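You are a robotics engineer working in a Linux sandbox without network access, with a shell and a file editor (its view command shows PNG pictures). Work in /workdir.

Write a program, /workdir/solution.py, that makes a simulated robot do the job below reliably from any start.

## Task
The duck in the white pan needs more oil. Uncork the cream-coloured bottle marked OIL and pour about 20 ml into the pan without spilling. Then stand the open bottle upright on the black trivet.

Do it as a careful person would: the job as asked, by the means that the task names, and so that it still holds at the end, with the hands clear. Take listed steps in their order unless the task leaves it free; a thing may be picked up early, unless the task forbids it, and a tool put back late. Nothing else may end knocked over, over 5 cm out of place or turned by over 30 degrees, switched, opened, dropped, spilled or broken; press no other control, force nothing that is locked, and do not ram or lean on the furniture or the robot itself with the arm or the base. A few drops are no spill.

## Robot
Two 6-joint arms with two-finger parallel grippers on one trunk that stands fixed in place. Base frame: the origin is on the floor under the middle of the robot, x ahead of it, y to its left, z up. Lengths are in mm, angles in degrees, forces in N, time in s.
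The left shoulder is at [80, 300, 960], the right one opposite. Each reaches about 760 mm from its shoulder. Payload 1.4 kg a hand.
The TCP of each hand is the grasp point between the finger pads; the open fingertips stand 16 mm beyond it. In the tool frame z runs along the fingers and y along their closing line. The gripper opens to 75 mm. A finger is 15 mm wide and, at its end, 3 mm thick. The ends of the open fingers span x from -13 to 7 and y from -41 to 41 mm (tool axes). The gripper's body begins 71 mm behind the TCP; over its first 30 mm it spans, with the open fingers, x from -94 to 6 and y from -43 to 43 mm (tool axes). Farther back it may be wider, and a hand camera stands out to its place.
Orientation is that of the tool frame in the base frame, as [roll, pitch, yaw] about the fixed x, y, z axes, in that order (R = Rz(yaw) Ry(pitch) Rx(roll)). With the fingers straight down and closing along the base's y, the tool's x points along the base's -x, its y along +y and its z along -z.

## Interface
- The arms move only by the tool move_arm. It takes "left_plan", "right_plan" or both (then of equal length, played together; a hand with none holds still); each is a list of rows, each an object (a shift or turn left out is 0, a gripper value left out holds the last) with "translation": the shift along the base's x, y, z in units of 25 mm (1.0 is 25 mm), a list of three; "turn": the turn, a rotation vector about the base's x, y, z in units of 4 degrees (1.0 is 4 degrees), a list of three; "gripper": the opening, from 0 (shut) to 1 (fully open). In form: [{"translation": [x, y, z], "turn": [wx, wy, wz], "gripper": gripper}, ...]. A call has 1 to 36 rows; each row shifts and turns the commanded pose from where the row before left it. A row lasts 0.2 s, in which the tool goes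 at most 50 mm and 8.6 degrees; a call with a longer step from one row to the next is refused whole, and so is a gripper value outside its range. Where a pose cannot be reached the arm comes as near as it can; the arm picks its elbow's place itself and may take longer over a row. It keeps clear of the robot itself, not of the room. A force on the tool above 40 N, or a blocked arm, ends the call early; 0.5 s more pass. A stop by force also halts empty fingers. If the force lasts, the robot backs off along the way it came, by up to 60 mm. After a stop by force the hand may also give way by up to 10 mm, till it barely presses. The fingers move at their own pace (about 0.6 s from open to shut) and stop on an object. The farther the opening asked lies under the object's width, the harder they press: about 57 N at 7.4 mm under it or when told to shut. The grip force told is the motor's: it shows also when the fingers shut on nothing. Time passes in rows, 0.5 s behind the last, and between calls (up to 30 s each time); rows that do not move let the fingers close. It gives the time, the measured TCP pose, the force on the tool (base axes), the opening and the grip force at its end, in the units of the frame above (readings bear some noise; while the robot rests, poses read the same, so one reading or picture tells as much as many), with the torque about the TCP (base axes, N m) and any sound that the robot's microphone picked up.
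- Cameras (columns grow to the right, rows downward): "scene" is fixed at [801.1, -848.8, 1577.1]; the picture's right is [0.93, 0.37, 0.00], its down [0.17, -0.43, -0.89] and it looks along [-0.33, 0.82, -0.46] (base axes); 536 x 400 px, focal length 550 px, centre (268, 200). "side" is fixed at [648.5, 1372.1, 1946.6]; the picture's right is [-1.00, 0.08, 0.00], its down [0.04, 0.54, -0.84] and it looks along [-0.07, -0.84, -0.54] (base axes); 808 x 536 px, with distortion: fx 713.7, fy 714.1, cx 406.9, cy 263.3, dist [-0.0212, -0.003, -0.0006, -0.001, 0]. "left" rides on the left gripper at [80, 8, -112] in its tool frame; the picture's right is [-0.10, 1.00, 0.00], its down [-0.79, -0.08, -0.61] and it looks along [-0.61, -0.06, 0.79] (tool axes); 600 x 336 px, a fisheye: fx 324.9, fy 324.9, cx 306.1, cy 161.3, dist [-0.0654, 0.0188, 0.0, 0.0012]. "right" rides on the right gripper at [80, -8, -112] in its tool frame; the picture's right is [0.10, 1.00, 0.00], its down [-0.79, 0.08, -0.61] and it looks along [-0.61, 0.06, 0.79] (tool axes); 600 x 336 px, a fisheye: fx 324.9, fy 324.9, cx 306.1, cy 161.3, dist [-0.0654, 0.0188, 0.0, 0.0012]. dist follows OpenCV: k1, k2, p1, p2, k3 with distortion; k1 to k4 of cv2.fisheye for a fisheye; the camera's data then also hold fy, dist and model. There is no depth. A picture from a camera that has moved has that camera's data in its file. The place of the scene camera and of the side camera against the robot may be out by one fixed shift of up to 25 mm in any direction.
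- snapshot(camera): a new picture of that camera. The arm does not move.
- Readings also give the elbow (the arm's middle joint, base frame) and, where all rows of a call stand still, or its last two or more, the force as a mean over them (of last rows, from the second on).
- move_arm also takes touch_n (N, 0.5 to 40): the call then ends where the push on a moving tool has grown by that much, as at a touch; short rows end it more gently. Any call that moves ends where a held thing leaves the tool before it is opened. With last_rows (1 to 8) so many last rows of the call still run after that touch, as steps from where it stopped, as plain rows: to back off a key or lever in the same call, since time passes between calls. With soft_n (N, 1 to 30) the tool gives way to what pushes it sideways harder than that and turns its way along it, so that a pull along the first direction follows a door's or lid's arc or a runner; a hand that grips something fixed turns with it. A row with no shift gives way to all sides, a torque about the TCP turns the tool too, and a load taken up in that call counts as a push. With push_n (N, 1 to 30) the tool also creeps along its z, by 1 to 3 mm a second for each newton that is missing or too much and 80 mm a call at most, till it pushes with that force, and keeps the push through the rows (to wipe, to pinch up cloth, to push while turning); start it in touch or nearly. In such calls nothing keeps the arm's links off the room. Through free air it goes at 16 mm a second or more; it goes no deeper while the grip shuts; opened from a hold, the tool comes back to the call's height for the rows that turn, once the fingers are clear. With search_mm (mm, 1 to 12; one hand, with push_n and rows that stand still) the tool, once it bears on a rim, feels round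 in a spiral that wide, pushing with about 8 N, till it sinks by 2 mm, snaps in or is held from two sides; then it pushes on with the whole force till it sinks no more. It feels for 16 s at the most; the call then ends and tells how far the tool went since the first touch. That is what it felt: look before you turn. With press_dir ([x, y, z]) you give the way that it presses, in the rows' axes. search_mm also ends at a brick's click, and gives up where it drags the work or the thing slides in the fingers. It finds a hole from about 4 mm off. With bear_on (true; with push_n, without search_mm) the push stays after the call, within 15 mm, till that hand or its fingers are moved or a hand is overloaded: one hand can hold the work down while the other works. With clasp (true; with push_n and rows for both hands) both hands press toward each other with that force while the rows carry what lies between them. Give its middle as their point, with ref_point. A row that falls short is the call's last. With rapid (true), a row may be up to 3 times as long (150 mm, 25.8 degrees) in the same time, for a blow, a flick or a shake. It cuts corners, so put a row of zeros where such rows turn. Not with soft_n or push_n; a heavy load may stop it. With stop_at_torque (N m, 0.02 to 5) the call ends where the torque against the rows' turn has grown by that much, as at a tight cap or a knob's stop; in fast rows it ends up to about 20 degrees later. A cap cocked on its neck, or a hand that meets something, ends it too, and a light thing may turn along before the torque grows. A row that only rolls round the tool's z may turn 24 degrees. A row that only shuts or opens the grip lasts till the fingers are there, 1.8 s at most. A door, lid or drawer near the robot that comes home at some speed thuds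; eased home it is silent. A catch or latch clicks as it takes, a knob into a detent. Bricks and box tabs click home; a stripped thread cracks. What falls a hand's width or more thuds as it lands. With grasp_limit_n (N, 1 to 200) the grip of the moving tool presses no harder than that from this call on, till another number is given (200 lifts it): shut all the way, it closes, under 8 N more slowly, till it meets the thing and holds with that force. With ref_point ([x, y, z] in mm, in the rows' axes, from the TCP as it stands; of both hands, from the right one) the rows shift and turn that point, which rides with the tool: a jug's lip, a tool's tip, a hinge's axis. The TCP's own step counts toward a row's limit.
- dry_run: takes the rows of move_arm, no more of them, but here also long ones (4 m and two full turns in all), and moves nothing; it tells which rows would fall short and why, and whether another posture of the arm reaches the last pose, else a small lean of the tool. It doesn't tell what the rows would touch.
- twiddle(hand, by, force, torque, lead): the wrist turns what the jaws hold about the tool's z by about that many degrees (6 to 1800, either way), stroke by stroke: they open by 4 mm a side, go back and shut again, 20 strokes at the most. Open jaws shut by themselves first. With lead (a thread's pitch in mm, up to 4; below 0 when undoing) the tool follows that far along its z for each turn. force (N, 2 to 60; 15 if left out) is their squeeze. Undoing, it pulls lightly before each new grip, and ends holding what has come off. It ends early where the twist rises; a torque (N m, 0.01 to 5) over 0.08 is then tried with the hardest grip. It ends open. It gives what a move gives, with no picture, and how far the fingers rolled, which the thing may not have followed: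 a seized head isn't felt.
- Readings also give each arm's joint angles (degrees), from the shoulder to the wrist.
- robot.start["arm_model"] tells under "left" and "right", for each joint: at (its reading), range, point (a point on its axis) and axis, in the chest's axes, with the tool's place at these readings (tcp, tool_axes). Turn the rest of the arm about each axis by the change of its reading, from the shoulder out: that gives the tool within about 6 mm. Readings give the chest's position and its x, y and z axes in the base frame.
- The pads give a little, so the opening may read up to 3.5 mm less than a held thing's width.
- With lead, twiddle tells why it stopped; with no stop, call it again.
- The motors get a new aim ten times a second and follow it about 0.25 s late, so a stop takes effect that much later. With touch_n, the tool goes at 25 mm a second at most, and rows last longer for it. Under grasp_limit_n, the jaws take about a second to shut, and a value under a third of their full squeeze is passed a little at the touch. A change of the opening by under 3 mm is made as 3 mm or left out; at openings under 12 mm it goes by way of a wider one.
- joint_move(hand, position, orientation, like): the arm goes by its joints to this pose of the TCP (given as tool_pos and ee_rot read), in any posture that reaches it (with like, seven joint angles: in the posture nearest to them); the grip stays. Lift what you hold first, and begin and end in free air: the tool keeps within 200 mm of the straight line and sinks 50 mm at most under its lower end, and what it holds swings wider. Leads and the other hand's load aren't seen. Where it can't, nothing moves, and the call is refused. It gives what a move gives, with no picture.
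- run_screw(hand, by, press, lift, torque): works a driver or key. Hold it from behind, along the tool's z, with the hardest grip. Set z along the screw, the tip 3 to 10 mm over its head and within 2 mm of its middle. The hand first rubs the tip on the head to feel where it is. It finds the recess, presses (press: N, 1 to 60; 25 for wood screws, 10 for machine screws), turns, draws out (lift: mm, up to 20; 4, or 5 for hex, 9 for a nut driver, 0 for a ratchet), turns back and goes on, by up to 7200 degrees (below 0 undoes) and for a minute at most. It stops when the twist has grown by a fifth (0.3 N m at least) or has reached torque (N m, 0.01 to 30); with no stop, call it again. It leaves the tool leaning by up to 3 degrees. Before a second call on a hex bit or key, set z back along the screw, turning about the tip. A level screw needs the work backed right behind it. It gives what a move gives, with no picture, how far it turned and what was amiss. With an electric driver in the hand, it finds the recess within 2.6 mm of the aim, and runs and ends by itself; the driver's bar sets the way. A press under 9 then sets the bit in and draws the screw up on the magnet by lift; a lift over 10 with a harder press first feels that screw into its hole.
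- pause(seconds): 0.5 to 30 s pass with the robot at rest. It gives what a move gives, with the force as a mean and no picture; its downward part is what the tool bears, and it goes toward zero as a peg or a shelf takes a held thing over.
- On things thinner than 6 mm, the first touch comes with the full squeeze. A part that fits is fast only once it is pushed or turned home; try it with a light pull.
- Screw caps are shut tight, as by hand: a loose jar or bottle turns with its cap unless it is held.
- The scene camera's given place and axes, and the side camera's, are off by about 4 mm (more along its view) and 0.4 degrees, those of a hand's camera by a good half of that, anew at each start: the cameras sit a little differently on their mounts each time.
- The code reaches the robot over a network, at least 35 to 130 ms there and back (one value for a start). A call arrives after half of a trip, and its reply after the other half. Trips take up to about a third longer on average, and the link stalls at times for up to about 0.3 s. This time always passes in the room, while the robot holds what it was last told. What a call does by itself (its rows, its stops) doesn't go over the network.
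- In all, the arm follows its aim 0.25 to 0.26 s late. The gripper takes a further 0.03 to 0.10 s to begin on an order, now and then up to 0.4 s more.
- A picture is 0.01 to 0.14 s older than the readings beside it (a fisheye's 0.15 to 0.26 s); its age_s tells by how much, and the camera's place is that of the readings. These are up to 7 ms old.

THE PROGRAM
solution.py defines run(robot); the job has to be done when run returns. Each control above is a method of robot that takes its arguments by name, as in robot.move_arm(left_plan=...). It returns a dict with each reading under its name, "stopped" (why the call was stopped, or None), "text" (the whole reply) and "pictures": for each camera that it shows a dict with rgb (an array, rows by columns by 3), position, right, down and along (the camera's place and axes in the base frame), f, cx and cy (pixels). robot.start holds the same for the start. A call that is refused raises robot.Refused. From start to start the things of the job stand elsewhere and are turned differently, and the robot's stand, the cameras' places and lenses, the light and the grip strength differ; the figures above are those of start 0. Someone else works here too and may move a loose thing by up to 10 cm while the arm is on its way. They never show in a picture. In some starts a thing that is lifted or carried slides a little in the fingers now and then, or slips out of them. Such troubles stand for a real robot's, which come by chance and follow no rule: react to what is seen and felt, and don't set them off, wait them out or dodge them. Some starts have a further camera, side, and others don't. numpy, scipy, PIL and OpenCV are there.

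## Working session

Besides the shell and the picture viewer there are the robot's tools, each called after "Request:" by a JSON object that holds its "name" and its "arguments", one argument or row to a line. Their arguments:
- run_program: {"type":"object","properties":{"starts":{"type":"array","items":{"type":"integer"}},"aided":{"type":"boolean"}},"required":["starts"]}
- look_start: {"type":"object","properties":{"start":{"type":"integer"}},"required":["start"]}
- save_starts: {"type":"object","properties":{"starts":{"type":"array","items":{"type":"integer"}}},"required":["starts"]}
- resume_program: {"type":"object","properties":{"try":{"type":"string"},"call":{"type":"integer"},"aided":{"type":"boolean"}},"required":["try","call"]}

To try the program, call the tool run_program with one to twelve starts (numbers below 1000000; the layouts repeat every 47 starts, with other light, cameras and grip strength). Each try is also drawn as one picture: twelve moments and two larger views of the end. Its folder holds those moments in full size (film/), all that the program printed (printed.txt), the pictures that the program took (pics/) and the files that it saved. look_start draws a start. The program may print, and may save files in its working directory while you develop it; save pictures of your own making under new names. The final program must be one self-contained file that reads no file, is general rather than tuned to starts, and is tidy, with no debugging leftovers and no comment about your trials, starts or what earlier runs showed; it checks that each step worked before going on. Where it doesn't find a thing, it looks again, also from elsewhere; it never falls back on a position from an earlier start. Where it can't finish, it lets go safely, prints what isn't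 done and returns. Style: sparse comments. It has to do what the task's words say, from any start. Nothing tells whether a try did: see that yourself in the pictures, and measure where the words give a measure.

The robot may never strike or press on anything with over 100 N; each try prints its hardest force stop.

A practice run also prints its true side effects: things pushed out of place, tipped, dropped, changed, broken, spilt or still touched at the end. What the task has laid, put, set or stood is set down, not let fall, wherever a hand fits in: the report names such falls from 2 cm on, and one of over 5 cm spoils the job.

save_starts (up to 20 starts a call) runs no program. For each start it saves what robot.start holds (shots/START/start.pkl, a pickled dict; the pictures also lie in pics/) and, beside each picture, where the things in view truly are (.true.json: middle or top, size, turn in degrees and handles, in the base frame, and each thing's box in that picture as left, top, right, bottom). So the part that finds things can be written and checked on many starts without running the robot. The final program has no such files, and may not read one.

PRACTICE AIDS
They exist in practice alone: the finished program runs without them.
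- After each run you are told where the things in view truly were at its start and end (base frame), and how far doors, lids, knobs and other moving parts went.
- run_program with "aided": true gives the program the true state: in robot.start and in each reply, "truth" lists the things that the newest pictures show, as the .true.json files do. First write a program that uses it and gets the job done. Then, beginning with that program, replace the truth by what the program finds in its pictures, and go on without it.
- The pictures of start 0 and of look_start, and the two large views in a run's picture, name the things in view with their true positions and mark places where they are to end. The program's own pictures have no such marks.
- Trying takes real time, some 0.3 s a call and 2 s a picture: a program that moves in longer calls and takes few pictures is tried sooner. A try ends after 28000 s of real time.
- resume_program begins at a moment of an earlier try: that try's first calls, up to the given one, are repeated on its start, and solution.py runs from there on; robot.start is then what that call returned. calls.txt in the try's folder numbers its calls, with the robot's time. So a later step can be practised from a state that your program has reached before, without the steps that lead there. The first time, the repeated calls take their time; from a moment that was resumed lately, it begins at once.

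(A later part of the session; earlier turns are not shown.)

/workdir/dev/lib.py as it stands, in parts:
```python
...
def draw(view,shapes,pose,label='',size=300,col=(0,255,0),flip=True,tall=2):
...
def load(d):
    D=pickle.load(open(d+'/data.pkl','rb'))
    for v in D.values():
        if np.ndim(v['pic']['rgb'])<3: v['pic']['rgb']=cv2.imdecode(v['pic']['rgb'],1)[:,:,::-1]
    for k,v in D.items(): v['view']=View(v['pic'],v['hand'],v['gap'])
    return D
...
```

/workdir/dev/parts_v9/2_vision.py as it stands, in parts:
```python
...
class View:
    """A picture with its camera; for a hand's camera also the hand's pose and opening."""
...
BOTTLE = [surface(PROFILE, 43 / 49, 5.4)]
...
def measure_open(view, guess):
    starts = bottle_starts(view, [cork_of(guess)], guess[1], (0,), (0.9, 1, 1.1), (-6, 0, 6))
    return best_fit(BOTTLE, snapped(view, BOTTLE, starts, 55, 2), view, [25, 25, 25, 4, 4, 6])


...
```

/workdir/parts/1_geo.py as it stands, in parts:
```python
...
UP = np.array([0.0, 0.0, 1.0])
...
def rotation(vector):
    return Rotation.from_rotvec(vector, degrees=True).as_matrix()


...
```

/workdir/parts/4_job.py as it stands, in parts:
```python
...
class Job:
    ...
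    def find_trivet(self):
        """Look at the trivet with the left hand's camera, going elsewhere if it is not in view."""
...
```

```bash
cd /workdir && python - <<'E'
from PIL import Image
d='runs/102_start1026/pics/'
import os
print(sorted(os.listdir(d))[-70:])
names=['221_left','223_left','227_left','235_left','245_left','252_left']
names=[n for n in sorted(f[:-4] for f in os.listdir(d) if f.endswith('left.png')) if int(n[:3])>205][:8]
print(names)
W=Image.new('RGB',(1200,336*4))
for i,n in enumerate(names):
    W.paste(Image.open(d+n+'.png'),((i%2)*600,(i//2)*336))
W.save('/tmp/v.png')
E
cat runs/102_start1026/pics/235_left.json; ls dev
```

```text
['202_right.json', '202_right.png', '203_right.json', '203_right.png', '204_right.json', '204_right.png', '206_right.json', '206_right.png', '208_right.json', '208_right.png', '209_right.json', '209_right.png', '210_right.json', '210_right.png', '211_right.json', '211_right.png', '212_right.json', '212_right.png', '214_right.json', '214_right.png', '215_right.json', '215_right.png', '216_right.json', '216_right.png', '217_right.json', '217_right.png', '218_right.json', '218_right.png', '222_right.json', '222_right.png', '223_left.json', '223_left.png', '225_right.json', '225_right.png', '227_left.json', '227_left.png', '235_left.json', '235_left.png', '238_right.json', '238_right.png', '239_left.json', '239_left.png', '242_right.json', '242_right.png', '245_left.json', '245_left.png', '252_left.json', '252_left.png', '256_right.json', '256_right.png', '257_left.json', '257_left.png', '259_right.json', '259_right.png', '262_left.json', '262_left.png', '269_left.json', '269_left.png', '272_right.json', '272_right.png', '273_left.json', '273_left.png', '275_right.json', '275_right.png', '279_left.json', '279_left.png',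 '286_left.json', '286_left.png', '290_right.json', '290_right.png']
['223_left', '227_left', '235_left', '239_left', '245_left', '252_left', '257_left', '262_left']
{"position": [195.4, 254.1, 1165.1], "right": [0.4461, 0.8934, 0.0525], "down": [0.2766, -0.1935, 0.9413], "along": [0.8512, -0.4054, -0.3334], "f": 324.9, "cx": 306.1, "cy": 161.3, "fy": 324.9, "dist": [-0.0654, 0.0188, 0.0, 0.0012], "model": "fisheye", "age_s": 0.19}base.py
bott.png
cam.py
corked.pkl
counter.py
crops.pkl
ducks.pkl
dump.py
dump2.py
exp.py
exp.sh
exp1.py
exp2.py
fits.py
fl.py
fs.py
held.pkl
held2.pkl
held_set.py
kin.py
layouts.npy
lib.py
mkc.py
mkh.py
mkp.py
mkprobe.py
mkw.py
mont.py
nopour.py
onset.py
opt.py
p_dump.py
p_onset.py
p_pull.py
parts_v1
parts_v2
parts_v3
parts_v4
parts_v5
parts_v6
parts_v7
parts_v8
parts_v9
pc
pour.sh
probe.py
quick.py
rim.py
rims.pkl
rp
scan.py
scan2.py
scene0.png
scene1.png
sets.pkl
show.py
side0.png
skew.py
solution_036.py
solution_059.py
solution_077.py
solution_101.py
stress.py
stress2.py
sum.sh
t1.py
t10.py
t11.py
t12.py
t13.py
t14.py
t15.py
t16.py
t17.py
t18.py
t19.py
t2.py
t20.py
t21.py
t22.py
t23.pkl
t23.py
t24.py
t25.py
t26.py
t27.py
t28.py
t29.pkl
t29.py
t3.py
t30.py
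t31.py
t32.py
t33.py
t34.py
t35.py
t36.py
t37.py
t38.pkl
t38.py
t39.py
t4.py
t40.py
t41.py
t42.py
t43.py
t44.py
t45.py
t46.py
t47.py
t48.py
t49.py
t5.py
t50.py
t51.py
t52.py
t53.py
t54.py
t55.py
t56.py
t57.py
t58.py
t59.py
t6.py
t60.py
t61.py
t62.py
t63.py
t64.py
t65.py
t66.py
t67.pkl
t67.py
t68.py
t69.py
t7.py
t70.py
t71.py
t72.py
t73.py
t74.py
t75.py
t76.py
t77.py
t8.py
t80.py
t81.py
t82.py
t83.py
t84.py
t85.py
t9.py
table.py
trace.py
uncork_only.py
v.png
v1.png
v_prev.png
watch
z.py
z2.py
```

View /tmp/v.png

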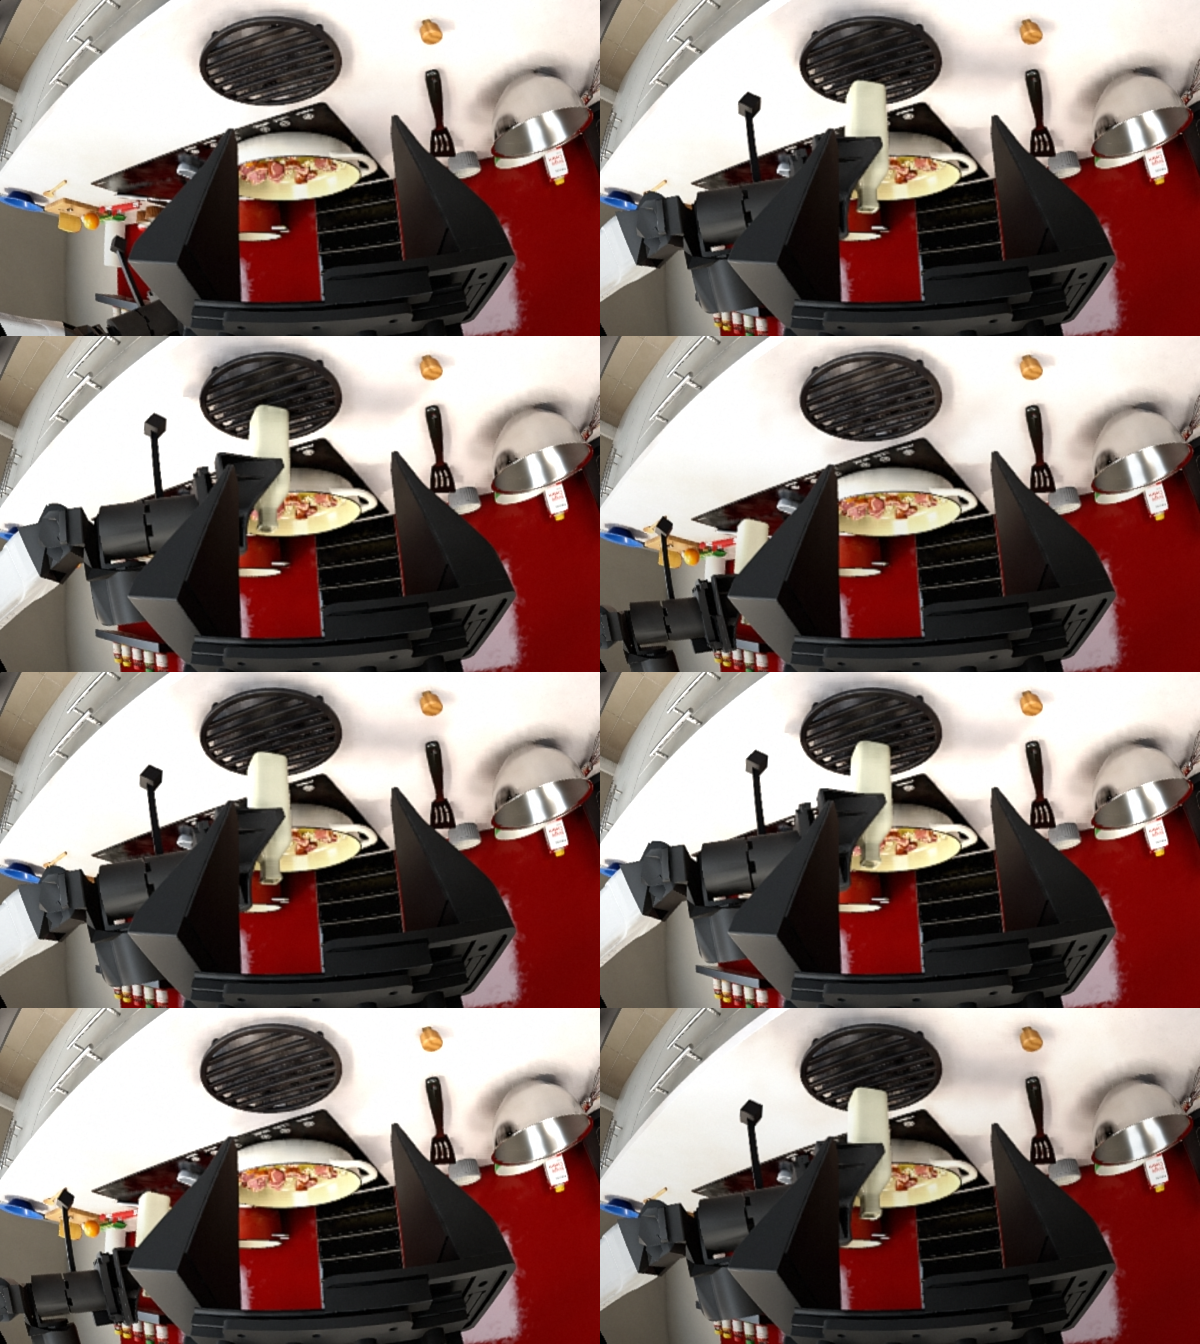

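```bash
cd /workdir && cat dev/trace.py | head -80; cat build.sh; sed -n 1,60p dev/lib.py; cat dev/t77.py
```

```text
# ---- development only
import pickle, functools
np.set_printoptions(precision=1,suppress=True,linewidth=220)
CMD={}; DATA={}; STATE={'t':0,'truth':[]}
def LOG(*a):
    with open('log.txt','a') as f: print('%6.1f'%STATE['t'],*a,file=f)
def thing(T,name):
    L=[t for t in T or [] if t['name']==name and 'centre' in t]
    return L[0] if L else None
def brief(x):
    if isinstance(x,View): return 'view%d'%x.n
    if isinstance(x,tuple) and len(x)==2 and getattr(x[1],'shape',0)==(3,3): return '<%s z%s h%.0f>'%(x[0],(x[1][:,2]*57.3)[:2],bearing(x[1][:,0]))
    if isinstance(x,(tuple,list)): return '('+' '.join(brief(y) for y in x[:4])+')'
    if isinstance(x,(float,np.floating)): return '%.3f'%x
    if callable(x): return ''
    return str(x) if np.size(x)<7 else '..'
class Spy:
    def __init__(s,r): s.r=r; s.start=r.start; s.Refused=r.Refused; CMD.update({h:np.array(r.start[h+'_tool_pos']) for h in ('left','right')})
    def __getattr__(s,k):
        def f(**kw):
            x=getattr(s.r,k)(**kw); STATE['t']=x.get('t',STATE['t']); STATE['last']=x
            if x.get('truth'): STATE['truth']=x['truth']
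            if k=='move_arm':
                for h in ('left','right'):
                    if x['stopped']: CMD[h]=None
                    if CMD.get(h) is not None: CMD[h]=CMD[h]+25*np.sum([r.get('translation',[0,0,0]) for r in kw.get(h+'_plan',[{}])],0)
            if k!='snapshot':
                extra=[l for l in x['text'].split('\n') if l and not l.startswith(('t:','left_','right_','chest','left joints','right joints','stops so far'))]
                if extra or x['stopped']: LOG('   !',x['stopped'],extra)
            return x
        return f
_look=Arms.look
def look(self,camera):
    v=_look(self,camera); v.n=len(DATA); x=STATE['last']
    DATA[v.n]=dict(pic=x['pictures'][camera],hand=v.hand,gap=v.gap,truth=x.get('truth'),camera=camera,t=STATE['t'],calls=[])
    return v
Arms.look=look
def wrap_vision(name):
    f=globals()[name]
    def g(view,*a,**k):
        r=f(view,*a,**k); DATA[view.n]['calls'].append((name,[x for x in a if not isinstance(x,list) or len(x)>2],r))
        tr=thing(DATA[view.n]['truth'],{'find_trivet':'trivet','find_pan':'shallow casserole pan'}.get(name,'oil bottle'))
        LOG('  see',name,view.n,DATA[view.n]['camera'],brief(r),'' if not tr or name=='clutter' else 'true %s %s %s'%(tr['centre'],tr['yaw'],tr['tilt']))
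        return r
    globals()[name]=g
for n in ('search_bottle','measure_corked','measure_close','measure_open','measure_held','find_trivet','find_pan','clutter','measure_rim'): wrap_vision(n)
_play=Arms.play
def play(self,paths,marks,**k):
    try: _play(self,paths,marks,**k)
    finally:
        for h in paths:
            p,R=self.pose(h); LOG('    ',h,'%d/%.0f'%(len(marks)-1,max(marks)),p,'head %.0f pitch %.1f'%(bearing(R[:,2]),-np.degrees(np.arcsin(R[2,2]))),'gap',self.gap(h),'F',self.reading[h+'_contact_force'],'q',self.joints(h).round(),'' if CMD.get(h) is None else (CMD[h]-p).round())
Arms.play=play
def wrap_job(cls,name):
    f=getattr(cls,name)
    def g(self,*a,**k):
        LOG('>',name,*map(brief,a)); r=f(self,*a,**k); LOG('<',name,brief(r)); return r
    setattr(cls,name,g)
for n,f in list(vars(Job).items()):
    if callable(f) and not isinstance(f,staticmethod) and n not in ('__init__','vantage','ease','bottle','tilt','over','upright','holding','over_pan','watch','roll'): wrap_job(Job,n)
for n in ('grip','lower'): wrap_job(Arms,n)
_flicker=flicker
def flicker(views,bottle):
    r=_flicker(views,bottle); tr=thing(DATA[views[-1].n]['truth'],'oil bottle')
    LOG('  flicker',views[0].n,'t','','tilt %.1f'%lean(bottle[1][:,2]),[int(round(x)) for x in r],'' if not tr else 'true %s %s read %s'%(tr['centre'],tr['tilt'],bottle[0]+76*bottle[1][:,2]))
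    for v in views: DATA[v.n]['pic']=dict(DATA[v.n]['pic'],rgb=cv2.imencode('.png',np.asarray(DATA[v.n]['pic']['rgb'])[:,:,2::-1])[1]); DATA[v.n]['bottle']=bottle; DATA[v.n]['first']=views[0].n
    return r
_yellowing=yellowing
def yellowing(a,b,rim):
    r=_yellowing(a,b,rim); LOG('  yellowing',a.n,b.n,'%.3f'%r); DATA[b.n]['rim']=rim; return r
_run=run
def run(robot):
    try: _run(Spy(robot))
    finally: pickle.dump(DATA,open('data.pkl','wb'))
#!/bin/bash
cd /workdir; cat parts/*.py "$@" > solution.py; python -c "exec(open('solution.py').read())"
import sys,pickle,glob,time,json,os
sys.path.insert(0,'/workdir/dev')
exec(open('/workdir/parts/1_geo.py').read()); exec(open('/workdir/parts/2_vision.py').read())
from mont import mont
np.set_printoptions(precision=1,suppress=True,linewidth=200)
def thing(T,name):
    L=[t for t in T or [] if t['name']==name and 'centre' in t]
    return L[0] if L else None
def draw(view,shapes,pose,label='',size=300,col=(0,255,0),flip=True,tall=2):
    px=outline(shapes,pose,view)[1] if pose else []
    if len(px)==0: px=view.middle[None]
    c=(px.min(0)+px.max(0))/2; h=max(np.ptp(px,axis=0).max()*0.6,20); k=size*tall/(2*h)
    M=np.array([[k,0,size/2-k*c[0]],[0,k,size*tall/2-k*c[1]]])
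    im=cv2.warpAffine(view.rgb[:,:,::-1].astype(np.uint8),M,(size,int(tall*size)),flags=cv2.INTER_CUBIC)
    for p in px@M[:,:2].T+M[:,2]: cv2.circle(im,tuple(int(round(x)) for x in p),1,col,-1)
    if flip and view.hand is not None: im=im[::-1,::-1].copy()
    for i,l in enumerate(label.split('\n')): cv2.putText(im,l,(3,16+18*i),0,0.5,(255,0,255),2)
    return im
def load(d):
    D=pickle.load(open(d+'/data.pkl','rb'))
    for v in D.values():
        if np.ndim(v['pic']['rgb'])<3: v['pic']['rgb']=cv2.imdecode(v['pic']['rgb'],1)[:,:,::-1]
    for k,v in D.items(): v['view']=View(v['pic'],v['hand'],v['gap'])
    return D
def calls(pattern,name):
    for d in sorted(glob.glob('/workdir/runs/'+pattern)):
        if not os.path.exists(d+'/data.pkl'): continue
        for k,v in load(d).items():
            for c in v.get('calls',[]):
                if c[0]==name: yield os.path.basename(d).replace('start','s')+':%s'%k,v,c[1],c[2]
import sys,glob,os
for d in sorted(sum([glob.glob('/workdir/runs/'+g) for g in sys.argv[1:]],[])):
    C=[l.split() for l in open(d+'/calls.txt') if l[0].isdigit()]; K=''.join(c[3][0] for c in C)
    p=K.rindex('p'); f=K.index('sssssmsssssm'); before=[i for i in range(f) if K[i]=='m'][-5]
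    print(os.path.basename(d),'before',C[before][0],K[before-6:f+1],'after',C[p+1][0],'steps',K[f:p].count('m'))
```

View /workdir/runs/102_start1027/film.png

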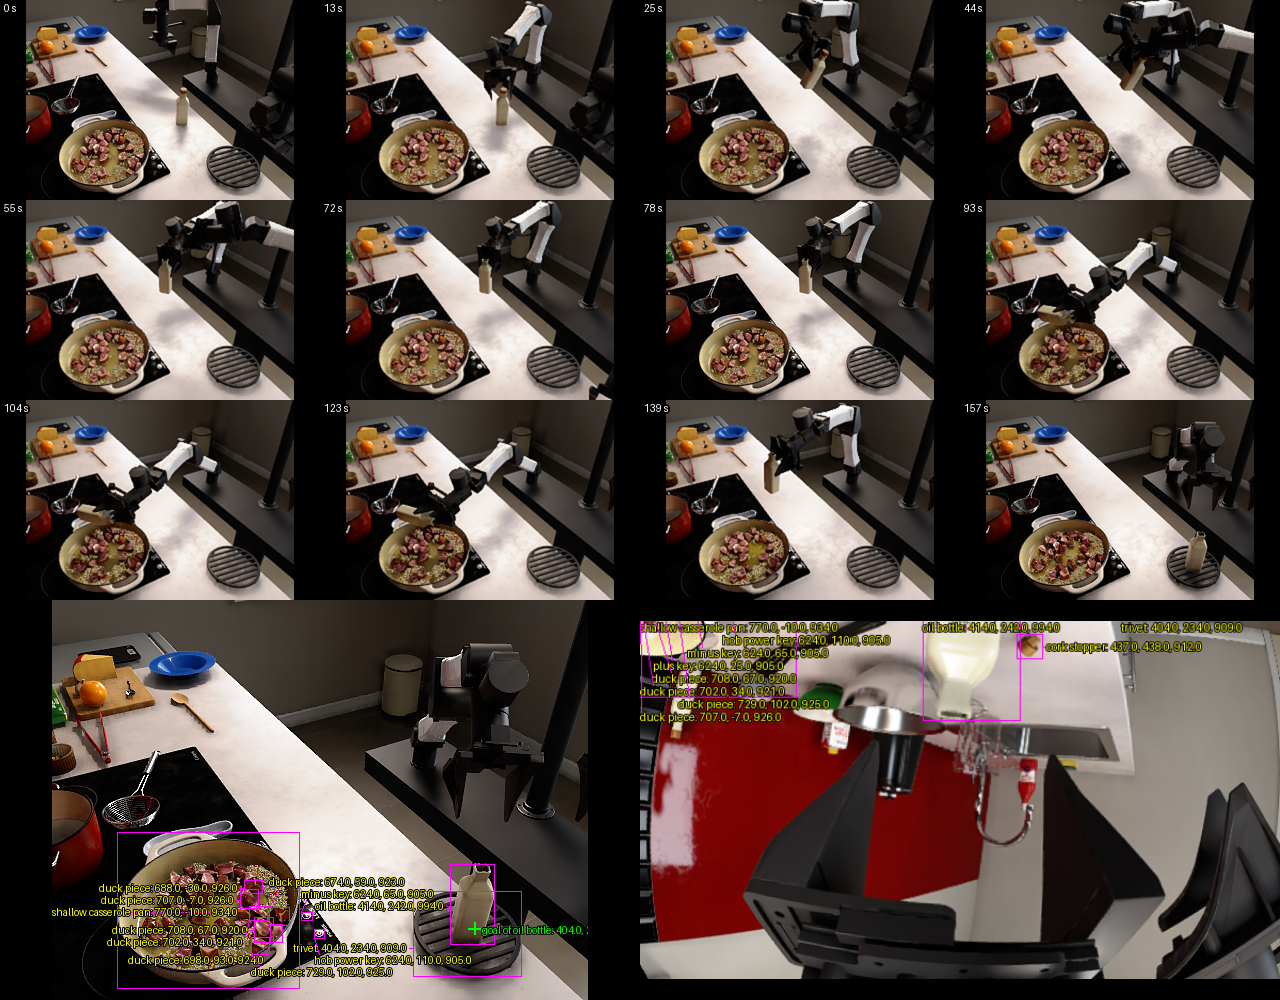

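```bash
cd /workdir && cat dev/t71.py; cat dev/t76.py; ls runs/102_start1027/film; cat > dev/t86.py <<'E'
from lib import *
from PIL import Image
d='/workdir/runs/102_start1026/pics/'
def V(n):
    p=json.load(open(d+n+'.json')); p['rgb']=np.array(Image.open(d+n+'.png')); 
    ax=Rotation.from_matrix([p[k] for k in('right','down','along')]).as_matrix()
    s=1 if 'left' in n else -1
    T=Rotation.from_matrix([[-0.1*s,1,0],[-0.79,-0.08*s,-0.61],[-0.61,-0.06*s,0.79]]).as_matrix()
    R=ax.T@T; hand=(np.array(p['position'])-R@[80,8*s,-112],R)
    return View(p,hand,75 if s>0 else 45)
v=V('223_left'); sc,tr=find_trivet(v,np.array([469,82,918.])); print('trivet',sc,tr)
for n in ['225_right','242_right','259_right']: print(n,V(n).hand[0])
ims=[]
for n,h in [('227_left',25),('235_left',0),('245_left',25),('252_left',0),('262_left',25),('269_left',0),('279_left',25),('286_left',0)]:
    v=V(n); s,t=find_trivet(v,tr)
    g=(tr+[0,0,h],rotation(45*UP))
    s2,b=measure_open(v,g)
    print(n,'trivet %.2f'%s,t,'bottle %.2f'%s2,b[0],'miss',(t-b[0]))
    ims.append(draw(v,BOTTLE,b,n,150))
cv2.imwrite('/tmp/v.png',np.hstack(ims))
E
cd dev && python t86.py
```

```text
from lib import *
def scene_view(d):
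    f=sorted(glob.glob(d+'/pics/*_scene.json'))[0]
    j=json.load(open(f)); j['rgb']=cv2.imread(f[:-4]+'png')[:,:,::-1]
    return View(j)
def topdown(d,which,half=190,k=1.0,z=918):
    view=scene_view(d); P=find_pan(view)[1]; out=[]
    for w in which:
        im=cv2.imread(sorted(glob.glob(d+'/film/*.png'))[w]); off=(im.shape[1]-view.rgb.shape[1])//2
        s=np.arange(half,-half,-1/k); px=view.project(plane(s,s,z)+P*[1,1,0])+[off,0]
        out.append(cv2.remap(im,px.astype(np.float32),None,cv2.INTER_CUBIC))
    return out
if __name__=='__main__':
    ims=[]
    for d in sorted(sum([glob.glob('/workdir/runs/'+g) for g in sys.argv[1:]],[])):
        a,b=topdown(d,(0,-1)); cv2.putText(b,os.path.basename(d),(3,18),0,0.6,(0,255,0),2); ims+=[a,b]
    mont(ims,6,w=320)
from lib import *
from t71 import scene_view
from multiprocessing import Pool
def pink(im):
    b,g,r=[cv2.GaussianBlur(im[...,i].astype(np.float32),(0,0),0.7) for i in range(3)]
    return (r>1.3*g)&(r>1.2*b)&(r>60)
def one(d):
    src=open(d+'/solution.py').read()
    if 'def dump' in src or 'Job.pour=' in src or 'def dose' not in src or not glob.glob(d+'/pics/*_scene.json'): return None
    view=scene_view(d); P=find_pan(view)[1]; F=sorted(glob.glob(d+'/film/*.png'))
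    a,b=cv2.imread(F[0]),cv2.imread(F[-1]); off=(a.shape[1]-view.rgb.shape[1])//2
    old=pink(a)
    for f in F[1:4]: old|=pink(cv2.imread(f))
    new=(pink(b)&~(cv2.dilate(old.astype(np.uint8),np.ones((5,5)))>0)).astype(np.uint8)
    ring=np.array([P+152*level(t) for t in range(0,360,10)]); m=np.zeros_like(new)
    cv2.fillPoly(m,[(view.project(ring)+[off,0]).astype(np.int32)],1); new[m>0]=0
    n,l,st,c=cv2.connectedComponentsWithStats(new); out=[]
    for i in range(1,n):
        if st[i,4]>=8:
            x,y=c[i].astype(int); im=cv2.copyMakeBorder(b,40,40,40,40,0)[y:y+80,x:x+80]; im=cv2.resize(im,(160,160),interpolation=cv2.INTER_CUBIC)
            cv2.putText(im,os.path.basename(d).replace('start','s'),(2,12),0,0.45,(0,255,0),1); out.append(im)
    return out
if __name__=='__main__':
    D=sorted(sum([glob.glob('/workdir/runs/'+g) for g in sys.argv[1:]],[]))
    with Pool(2) as p: R=p.map(one,D)
    print('pours',sum(r is not None for r in R),'blobs',sum(len(r) for r in R if r))
    ims=[i for r in R if r for i in r[:2]]
    if ims: mont(ims,12,w=160)
00_0s.png
01_13s.png
02_25s.png
03_44s.png
04_55s.png
05_72s.png
06_78s.png
07_93s.png
08_104s.png
09_123s.png
10_139s.png
11_157s.png
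trivet 0.9959990183512369 [474.1  78.3 925.3]
225_right [ 461.2   63.5 1138.3]
242_right [ 461.7   63.5 1124.4]
259_right [ 461.4   65.2 1127. ]
227_left trivet 0.89 [474.7  77.5 924.5] bottle 0.36 [484.3  69.  947.9] miss [ -9.6   8.5 -23.4]
235_left trivet 0.89 [474.6  78.  924.7] bottle 0.38 [482.7  75.8 934.9] miss [ -8.1   2.2 -10.2]
245_left trivet 0.89 [474.8  77.6 924.5] bottle 0.34 [440.9  87.2 956.5] miss [ 33.9  -9.5 -32. ]
252_left trivet 0.89 [474.4  78.9 925.1] bottle 0.39 [507.7  57.1 912. ] miss [-33.3  21.8  13.2]
262_left trivet 0.89 [475.   77.9 924.8] bottle 0.34 [487.7  65.4 944.4] miss [-12.7  12.4 -19.6]
269_left trivet 0.89 [474.5  78.7 925.4] bottle 0.38 [484.9  76.5 934. ] miss [-10.4   2.2  -8.5]
279_left trivet 0.89 [474.8  78.1 925.2] bottle 0.34 [486.6  70.3 947.5] miss [-11.8   7.7 -22.4]
286_left trivet 0.89 [474.5  79.  925.6] bottle 0.38 [505.8  60.1 915.1] miss [-31.3  18.9  10.5]
```

View /tmp/v.png

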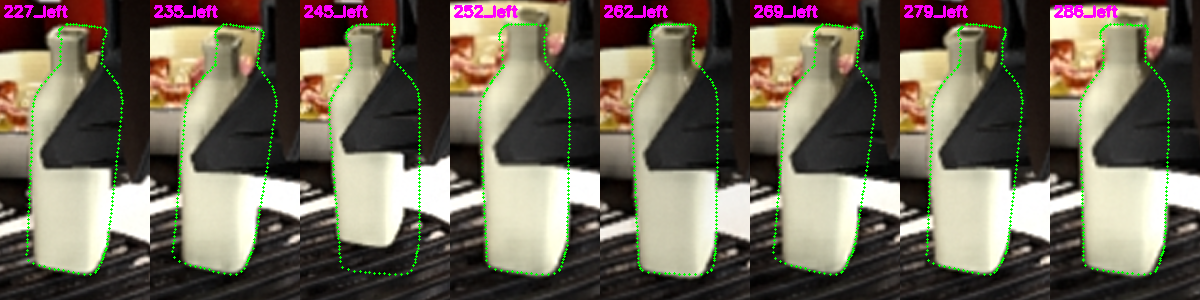

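```bash
cd /workdir/dev && cat mont.py && python t71.py '102_start*' && python - <<'E'
import glob,os
print([os.path.basename(os.path.dirname(f)) for f in sorted(glob.glob('/workdir/runs/*/data.pkl'))][-120:])
E
```

```text
import sys,cv2,numpy as np,os
def mont(files,cols,out='/workdir/dev/v.png',w=600,flip=False):
    ims=[]
    for f in files:
        im=cv2.imread(f) if isinstance(f,str) else f
        if flip and isinstance(f,str) and ('left' in f or 'right' in f): im=im[::-1,::-1]
        im=cv2.resize(im,(w,int(im.shape[0]*w/im.shape[1])),interpolation=cv2.INTER_CUBIC).copy()
        if isinstance(f,str): cv2.putText(im,os.path.basename(f)[:-4],(5,18),0,0.55,(0,255,0),2)
        ims.append(im)
    rows=[]
    for i in range(0,len(ims),cols):
        r=ims[i:i+cols];H=max(x.shape[0] for x in r)
        r=[cv2.copyMakeBorder(x,0,H-x.shape[0],0,0,0) for x in r]+[np.zeros((H,w,3),np.uint8)]*(cols-len(r))
        rows.append(np.hstack(r))
    cv2.imwrite(out,np.vstack(rows))
if __name__=='__main__':
    mont(sys.argv[3:],int(sys.argv[1]),w=int(sys.argv[2]),flip=True)
['036_start18', '036_start21', '041_start10', '041_start15', '041_start19', '041_start20', '042_start10', '042_start19', '042_start20', '042_start22', '046_start10', '046_start20', '046_start25', '046_start31', '046_start4', '046_start8', '047_start23', '047_start24', '047_start26', '047_start27', '047_start28', '047_start29', '047_start30', '047_start32', '048_start33', '048_start34', '048_start35', '048_start36', '048_start37', '048_start38', '050_start47', '050_start48', '050_start49', '050_start51', '050_start54', '050_start58', '050_start60', '050_start61', '050_start64', '050_start68', '050_start75', '050_start82', '051_start100', '051_start101', '051_start104', '051_start105', '051_start106', '051_start110',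 '051_start94', '051_start95', '051_start96', '051_start97', '051_start98', '051_start99', '052_start141', '052_start142', '052_start143', '052_start144', '052_start146', '052_start147', '052_start151', '052_start152', '052_start153', '052_start157', '053_start188', '053_start189', '053_start192', '053_start193', '053_start195', '053_start197', '053_start199', '053_start204', '053_start207', '053_start210', '053_start223', '053_start225', '055_start235', '055_start236', '055_start237', '055_start239', '055_start242', '055_start246', '055_start254', '055_start257', '056_start285', '056_start288', '056_start290', '056_start292', '056_start294', '056_start295', '056_start297', '056_start300', '056_start303', '056_start307', '056_start309', '056_start312', '057_start292', '057_start307', '057_start330', '057_start333', '057_start336', '057_start339', '057_start343', '057_start346', '057_start350', '057_start355', '057_start359', '057_start364', '076_start193', '076_start207', '076_start210', '076_start236', '076_start295', '076_start297', '076_start312', '076_start330', '076_start355', '076_start44', '076_start58', '076_start68']
```

View /workdir/dev/v.png

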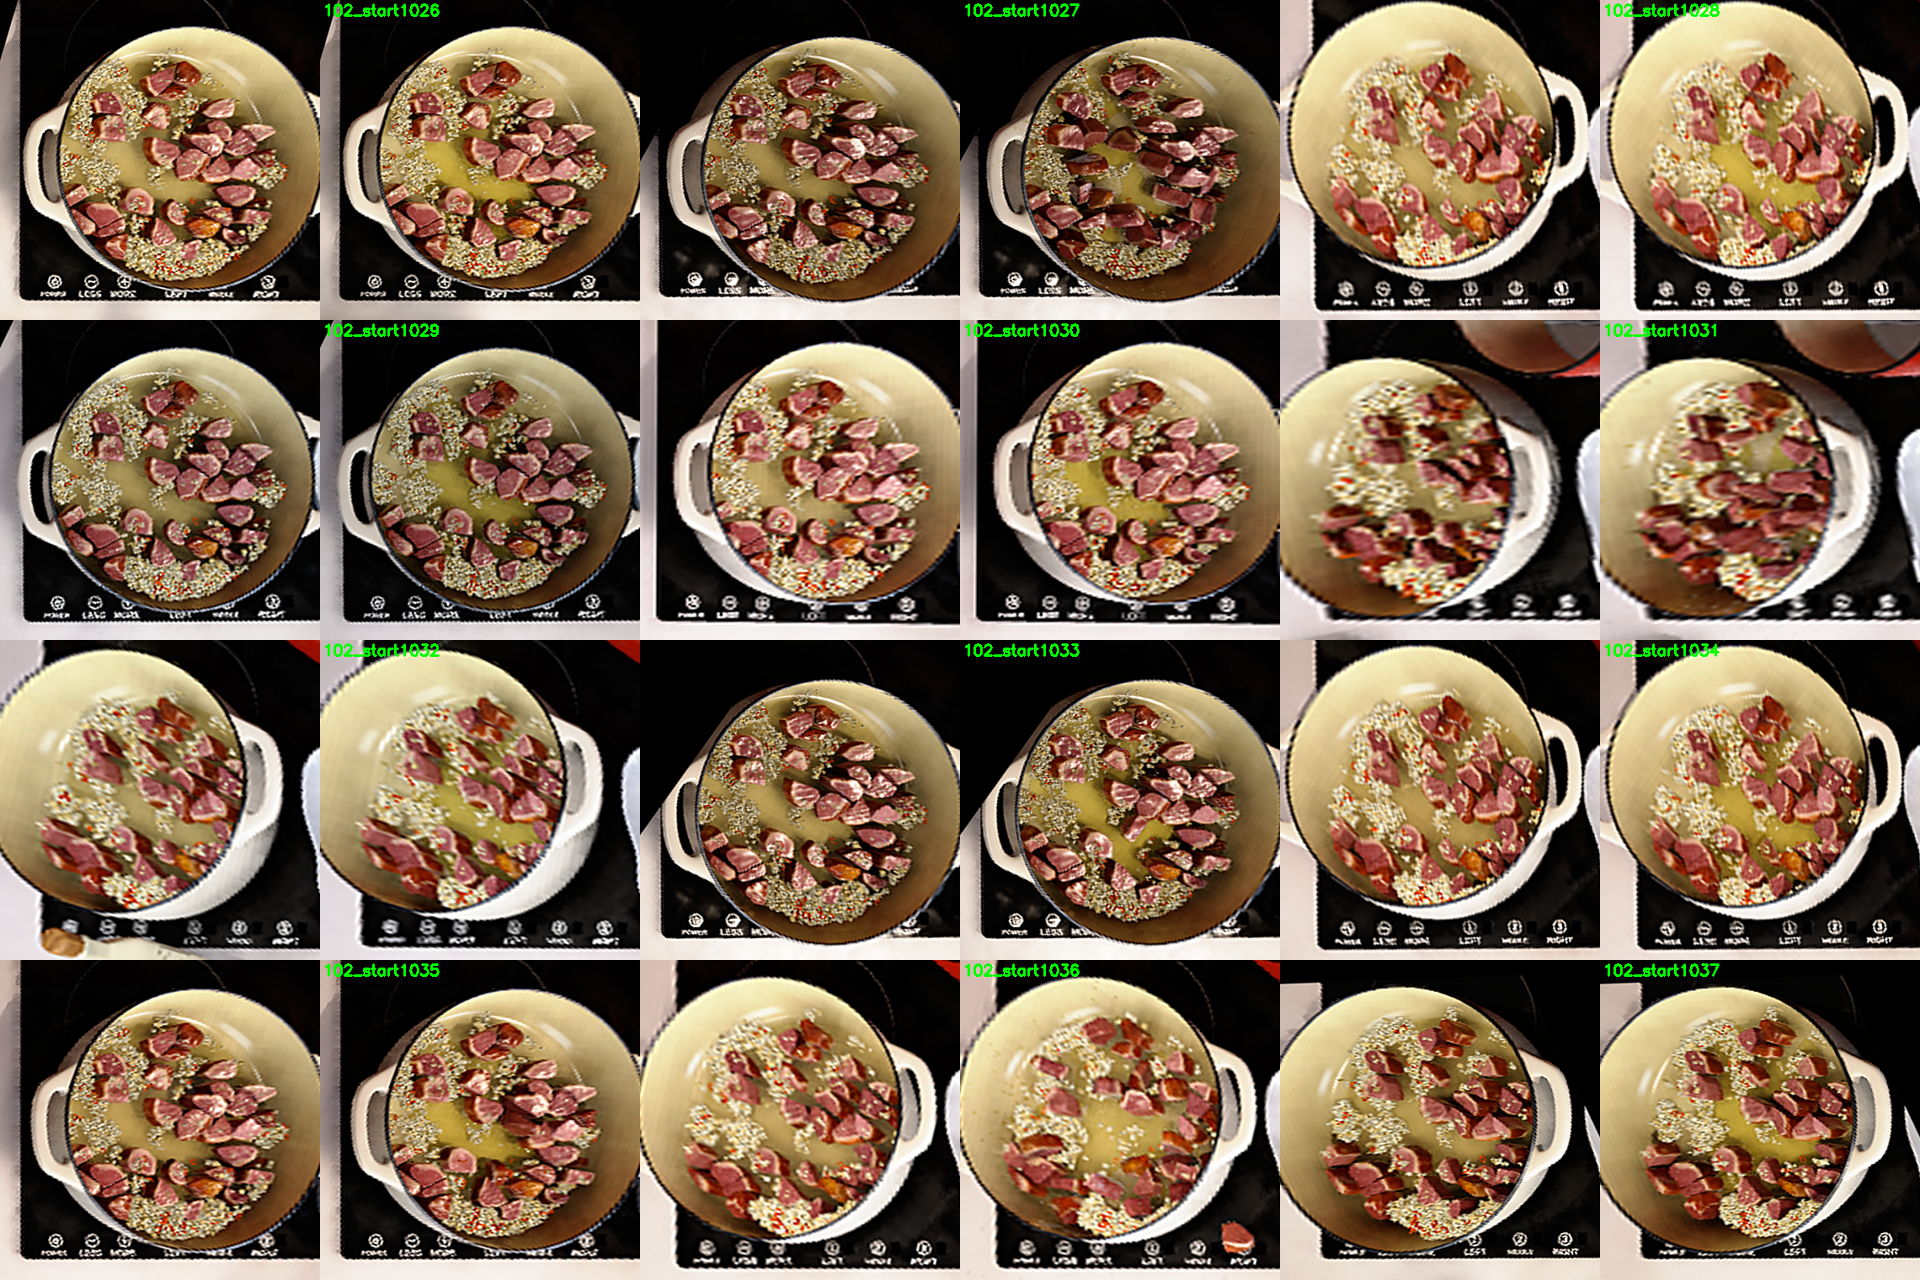

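```bash
cd /workdir/dev && for f in t69 t70 t72 t73 t74 t75; do echo "== $f"; cat $f.py; done; cat nopour.py; ls watch | head; ls ../runs | awk -F_ '{print $1}' | uniq -c | tail -50 | tr '\n' ';'
```

```text
== t69
from lib import *
ims=[]
for d in ('057_start336','057_start333','057_start330','057_start364'):
    D=load('/workdir/runs/'+d)
    k=[k for k,v in D.items() if any(c[0]=='measure_rim' for c in v['calls'])][-1]
    v=D[k]; c=[c for c in v['calls'] if c[0]=='measure_rim'][0]; view=v['view']
    im=view.rgb[:,:,::-1].astype(np.uint8).copy()
    sp=np.array([level(a) for a in range(0,360,3)])
    for mid,col in ((c[1][0],(255,0,0)),(c[2][1],(0,255,0))):
        P=mid+151.5*sp
        for p in view.project(P[view.sees(P)]): cv2.circle(im,tuple(int(round(x)) for x in p),1,col,-1)
    im=np.rot90(im,1).copy(); cv2.putText(im,'%s %.2f'%(d[-3:],c[2][0]),(3,18),0,0.6,(255,0,255),2); ims.append(im); print(d,c[1][0],c[2])
cv2.imwrite('v.png',np.hstack(ims))
== t70
from lib import *
old={}; exec(open('parts_v7/1_geo.py').read(),old); exec(open('parts_v7/2_vision.py').read(),old)
S=pickle.load(open('held2.pkl','rb'))[::60]
for s in S:
    pic=dict(s['pic'],rgb=cv2.imdecode(s['pic']['rgb'],1)[:,:,::-1])
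    a,b=View(pic,s['hand'],s['gap']),old['View'](pic,s['hand'],s['gap'])
    r,q=measure_held(a,s['guess']),old['measure_held'](b,s['guess'])
    print('%.3f %.3f'%(r[0],q[0]),np.abs(r[1][0]-q[1][0]).max().round(2),mount_error(a)-old['mount_error'](b))
== t72
from lib import *
import re
from t71 import topdown
for p,s in sorted(pickle.load(open('ducks.pkl','rb')),key=lambda x:x[0][0]): print(p[:3].round(),end=' ')
print()
for d in sorted(glob.glob('/workdir/runs/0[45]*')):
    if not os.path.exists(d+'/log.txt'): continue
    L=open(d+'/log.txt').read()
    fl=re.findall(r'([\d.]+)\s+flicker.*tilt ([\d.]+) .*true \[(.*?)\] (\d+)',L)
    pan=re.findall(r'see find_pan.*true \[(.*?)\]',L)
    if not fl or not pan or 'def dump' in open(d+'/solution.py').read(): continue
    pan=np.array(eval(pan[0]))*[1,1,0]
    D=pickle.load(open(d+'/data.pkl','rb')); v=[v for v in D.values() if 'bottle' in v][-1]
    ax=v['bottle'][1][:,2]; t=np.radians(float(fl[-1][3])); ax=unit(ax*[1,1,0])*np.sin(t)+UP*np.cos(t)
    lip=np.array(eval(fl[-1][2]))+76*ax-pan
    a,b=[cv2.GaussianBlur(x.astype(np.float32),(0,0),2) for x in topdown(d,(0,-1),half=110)]
    f=lambda x:(np.log(x[...,2]+10)-np.log(x[...,1]+10)); ch=np.mean(np.abs(f(a)-f(b)-np.median(f(a)-f(b)))>0.15)
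    print(os.path.basename(d),'pan',pan[:2],'lip',lip.round(),'gap',v['gap'],'tilt',fl[-1][3],'changed %.3f'%ch,'***' if ch>0.03 else '')
== t73
from lib import *
def pic(f):
    j=json.load(open(f[:-3]+'json')); j['rgb']=cv2.imread(f)[:,:,::-1]; return j
def pose(p,r): return np.array(p),Rotation.from_euler('xyz',r,degrees=True).as_matrix()
print(open('../runs/061_start44/pics/106_left.json').read()[:500])
def hand_of(j):
    cam=Rotation.from_matrix(np.array([j['right'],j['down'],j['along']]).T).as_matrix()
    return cam
for f,hand,gap in (('../runs/062_start44/pics/094_left.png',pose([407.4,-68.1,1150.9],[126.4,58.0,49.5]),75),('../runs/061_start44/pics/106_left.png',pose([408.0,-67.6,1154.8],[128.0,57.3,51.0]),24.6)):
    j=pic(f)
    if gap==75: m=mount_error(View(j,hand,gap)); print('mount',m)
    j['position']=np.array(j['position'])+hand[1]@m; v=View(j,hand,gap)
    for yaw in (0,90):
        g=compose(hand,inverse(hold(*PINCH,yaw)))
        s,b=measure_close(v,CORKED,g); b=fit(CORKED,b,v,[10,10,10,3,3,3],(2,1.5,1,1,1))
        rel=compose(inverse((b[0],b[1]@rotation(yaw*UP))),hand)
        print(yaw,'%.2f'%s,'%.2f'%support(CORKED,b,v),'TCP in bottle frame',rel[0],'pitch %.1f'%np.degrees(np.arcsin(-rel[1][2,2])),'tip',rel[0]+16*rel[1][:,2])
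== t74
from lib import *
import re
def pic(f):
    j=json.load(open(f[:-3]+'json')); j['rgb']=cv2.imread(f)[:,:,::-1]; return j
# pinch pose reached (as believed) against the aim, in the traced runs
rows=[]
for d in sorted(glob.glob('/workdir/runs/05[0-7]*')):
    if not os.path.exists(d+'/log.txt'): continue
    L=open(d+'/log.txt').read().split('\n')
    for i,l in enumerate(L):
        if '> grip left 0' in l:
            j=max(k for k in range(i) if 'see measure_close' in L[k]); n=int(re.search(r'measure_close (\d+)',L[j]).group(1))
            mv=[x for x in L[j:i] if re.search(r'\s+left \d+/',x)]
            p=np.array([float(x) for x in re.search(r'\[(.*?)\]',mv[-1]).group(1).split()])
            D=pickle.load(open(d+'/data.pkl','rb')); b=[c for c in D[n]['calls'] if c[0]=='measure_close'][0][2][1]
            r=(p-b[0])@b[1]; z=D[n]['hand'][1][:,2]@b[1]; f=unit(z*[1,1,0])
            deeper=re.findall(r'> pinch (\d+)','\n'.join(L[:i]))[-1]
            rest='\n'.join(L[i:]); out=re.search(r'< pull (\w+)',rest); seg=rest[:out.start()] if out else ''
            force=re.findall(r'left \d+/(\d+)',seg); gaps=re.findall(r'left \d+/\d+ .*?gap ([\d.]+)',seg)
            rows.append((os.path.basename(d),int(deeper),len(mv),-r@f,r[2],r@np.cross(UP,f),out and out.group(1),force[-1:] ,gaps[:1],gaps[-2:]))
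for r in rows:
    if r[6]!='True' or abs(r[4]-169)>3 or abs(r[3]-5.5)>3: print('%s deeper %d moves %d back %.1f height %.1f side %.1f'%r[:6],*r[6:])
A=np.array([r[3:6] for r in rows if r[1]==0]); print(len(rows),A.mean(0),A.std(0),np.bincount([r[2] for r in rows]))
print('---')
from collections import Counter
print(Counter((int(r[7][0]),r[6]) for r in rows if r[7]).most_common())
for r in rows:
    if r[6]=='True' and abs(float(r[8][0])-float(r[9][-1]))>0.25: print('%s deeper %d moves %d back %.1f height %.1f side %.1f'%r[:6],*r[6:])
== t75
from lib import *
R=pickle.load(open('/workdir/runs/%s/rec.pkl'%sys.argv[1],'rb'))
idx=[int(a) for a in sys.argv[2].split(',')]
ims=[]
for i in idx:
    im=np.rot90(np.asarray(R[i][2])[:,300:,2::-1],-1).copy(); cv2.putText(im,str(i),(3,18),0,0.6,(0,255,0),2); ims.append(im)
mont(ims,4,w=470)
for i,r in enumerate(R):
    mv=[d for d in r[1] if abs(d[3]+90)>1.5 or d[4]>1.5]
    if mv: print(i,[[int(x) for x in d] for d in mv][:4])
Job.pour=lambda self: None
033_s1.pkl
033_s13.pkl
033_s14.pkl
033_s3.pkl
033_s8.pkl
034_s15.pkl
034_s7.pkl
035_s15.pkl
035_s16.pkl
035_s17.pkl
     10 052;     12 053;      8 054;      8 055;     12 056;     12 057;     12 058;     10 059;      1 060;      1 061;      1 062;      1 064;      1 065;      1 066;      1 067;      1 068;      1 069;      1 070;      1 071;      1 072;      1 073;      1 074;      1 075;     12 076;     12 077;      1 078;      1 079;      1 080;      1 081;      1 082;      1 083;      1 084;      1 085;      1 086;      1 087;      1 088;      1 089;      1 090;      1 091;      1 092;      1 093;      1 094;      1 095;      1 096;      1 097;      1 098;      1 099;     10 100;     10 101;     12 102;
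```

```bash
cd /workdir/runs && for r in 06[4-9]* 07[0-5]*; do echo "== $r $(ls $r | tr '\n' ' ')"; head -c 300 $r/printed.txt; head -1 $r/calls.txt | cut -c1-150; done; for r in 066* 070* 074*; do echo == $r; tail -n 25 $r/solution.py | cut -c1-200; done
```

```text
== 064_start44 calls.txt film film.png pics printed.txt solution.py 
0.54 TCP [ -7.9  -2.7 162.2]
gap 24.8
4 24.8  | 10 24.8  | 12 24.8  | 14 24.8  | 16 24.8  | 18 24.6  | 20 24.6  | 22 24.6  | 24 24.6  | 26 23.1  | True
gap 23.1
1 1.2 s move_arm
== 065_start44 calls.txt film film.png pics printed.txt solution.py 
0.54 TCP [ -7.9  -2.7 162.2]
0.55 TCP [ -6.2   1.6 170.1]
gap 24.8
4 24.8  | 10 24.8  | 12 24.8  | 14 24.8  | 16 24.8  | 18 24.8  | 20 24.8  | 22 24.8  | 24 0.0 stopped in row 8 (left hand): the held thing left the tool; the commanded pose is now the measured one | False
gap 0.0
1 1.2 s move_arm
== 066_start42 calls.txt film film.png pics printed.txt rec.pkl solution.py 
taken
['oil bottle', 'shallow casserole pan', 'trivet', 'duck piece', 'right zone key', 'middle zone key', 'trivet', 'duck piece', 'duck piece', 'duck piece', 'left zone key', 'duck piece', 'duck piece', 'duck piece', 'duck piece', 'duck piece']
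1 1.2 s move_arm
== 067_start42 calls.txt film film.png pics printed.txt rec.pkl solution.py 
140.1
t 143.0 8
150.0
1 1.2 s move_arm
== 068_start1012 calls.txt film film.png pics printed.txt rec.pkl solution.py 
166.7
0 0 0 0 | t 169.6 # 4
0 0 0 0 0 0 0 0 0 0 | t 177.4 # 14
| t 179.6 # 14
0 0 0 0 1 1.1 s move_arm
== 069_start39 calls.txt film film.png pics printed.txt rec.pkl solution.py 
221.9
0 0 0 0 | t 224.9 # 4
0 0 0 0 0 0 0 0 0 0 | t 233.8 # 14
| t 236.0 # 14
0 0 0 0 1 1.2 s move_arm
== 070_start43 calls.txt film film.png pics printed.txt rec.pkl solution.py 
183.9
0 0 0 0 | t 187.2 # 4
0 0 0 0 0 0 2 3 4 6 | t 196.3 # 14
| t 198.6 # 14
6 8 9 8 1 1.2 s move_arm
== 071_start45 calls.txt film film.png pics printed.txt rec.pkl solution.py 
228.1
0 0 0 0 | t 230.9 # 4
0 0 0 0 0 0 0 0 0 0 | t 239.4 # 14
| t 241.6 # 14
0 0 0 0 1 1.2 s move_arm
== 072_start43 calls.txt film film.png pics printed.txt rec.pkl solution.py 
195.9
1 1.2 s move_arm
== 073_start42 calls.txt film film.png printed.txt solution.py 
48.4 [ 495.5 -233.7 1014.7]
1 1.2 s move_arm
== 074_start42 calls.txt film film.png printed.txt solution.py 
48.4 [ 500.9 -225.8 1021. ]
1 1.2 s move_arm
== 075_start44 calls.txt film film.png pics printed.txt solution.py 
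0.55 TCP [ -7.9  -2.6 162.2]
0.50 TCP [ -0.8   0.6 166.1]
gap 25.0 53.1
4 25.0  | 10 25.0  | 12 25.0  | 14 25.0  | 16 25.0  | 18 25.0  | 20 25.0  | 22 25.0  | 24 25.0  | 26 24.8  | True
gap 24.8
1 1.2 s move_arm
== 066_start42
import numpy as np, time, pickle
def run(robot):
    rec=[]
    for i in range(45):
        x=robot.snapshot(camera="scene")
        rec.append((x.get("t"),x.get("truth"),x["text"]))
        time.sleep(0.15 if i<30 else 0.7)
    pickle.dump(rec,open("rec.pkl","wb"))
    print(rec[0][2][:300]); print([t["name"] for t in rec[0][1]])
== 070_start43
import numpy as np, time, pickle
from scipy.spatial.transform import Rotation as Ro
def run(robot):
    rec=[]; S={'x':robot.start}
    def look(n,dt,cams=("right",)):
        for i in range(n):
            for c in cams:
                x=robot.snapshot(camera=c); D=[t['centre']+[t['yaw'],t['tilt']] for t in x.get("truth") if t['name']=='duck piece']
                rec.append((c,D,x['pictures'][c]['rgb'])); print(sum(abs(d[3]+90)>1.5 or d[4]>1.5 for d in D),end=' ')
            time.sleep(dt)
    def roll(a,n,shift=(0,0,0)):
        z=Ro.from_euler('xyz',S['x']['right_ee_rot'],degrees=True).as_matrix()[:,2]
        S['x']=robot.move_arm(right_plan=[{'turn':(-a*z/4/n).tolist(),'translation':(np.array(shift)/25/n).tolist()}]*n); print('| t',S['x']['t'],'#',len(rec))
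    print(robot.start['t'])
    look(4,0.35)
    roll(-16,3)
    look(10,0.6)
    roll(-40,7,(0,0,80)); roll(-35,8,(-150,-50,50))
    look(4,2.5,("scene",))
    pickle.dump(rec,open("rec.pkl","wb"))
== 074_start42
import numpy as np
from scipy.spatial.transform import Rotation as Ro
def run(robot):
    S={'x':robot.start}
    def axes(): return Ro.from_euler('xyz',S['x']['right_ee_rot'],degrees=True).as_matrix()
    def move(shift=(0,0,0),turn=(0,0,0),n=2):
        row={'translation':(np.array(shift)/25/n).tolist(),'turn':(np.array(turn)/4/n).tolist()}
        S['x']=x=robot.move_arm(right_plan=[row]*n+[{'translation':[0,0,0]}])
        if x['stopped']: print(x['stopped'])
    p=lambda:np.array(S['x']['right_tool_pos'])
    move((0,0,max(0,1130-p()[2])),n=3)
    move(np.array([500,-230,1120])-p(),n=12)
    move(turn=-85*axes()[:,2],n=14); move((0,0,1010-p()[2]),n=5)
    for i in range(3): move(turn=-15*axes()[:,2],n=8)
    S['x']=robot.pause(seconds=7); print(S['x']['right_finger_gap'],p())
    move((0,0,100),n=4); move(turn=130*axes()[:,2],n=20)
```

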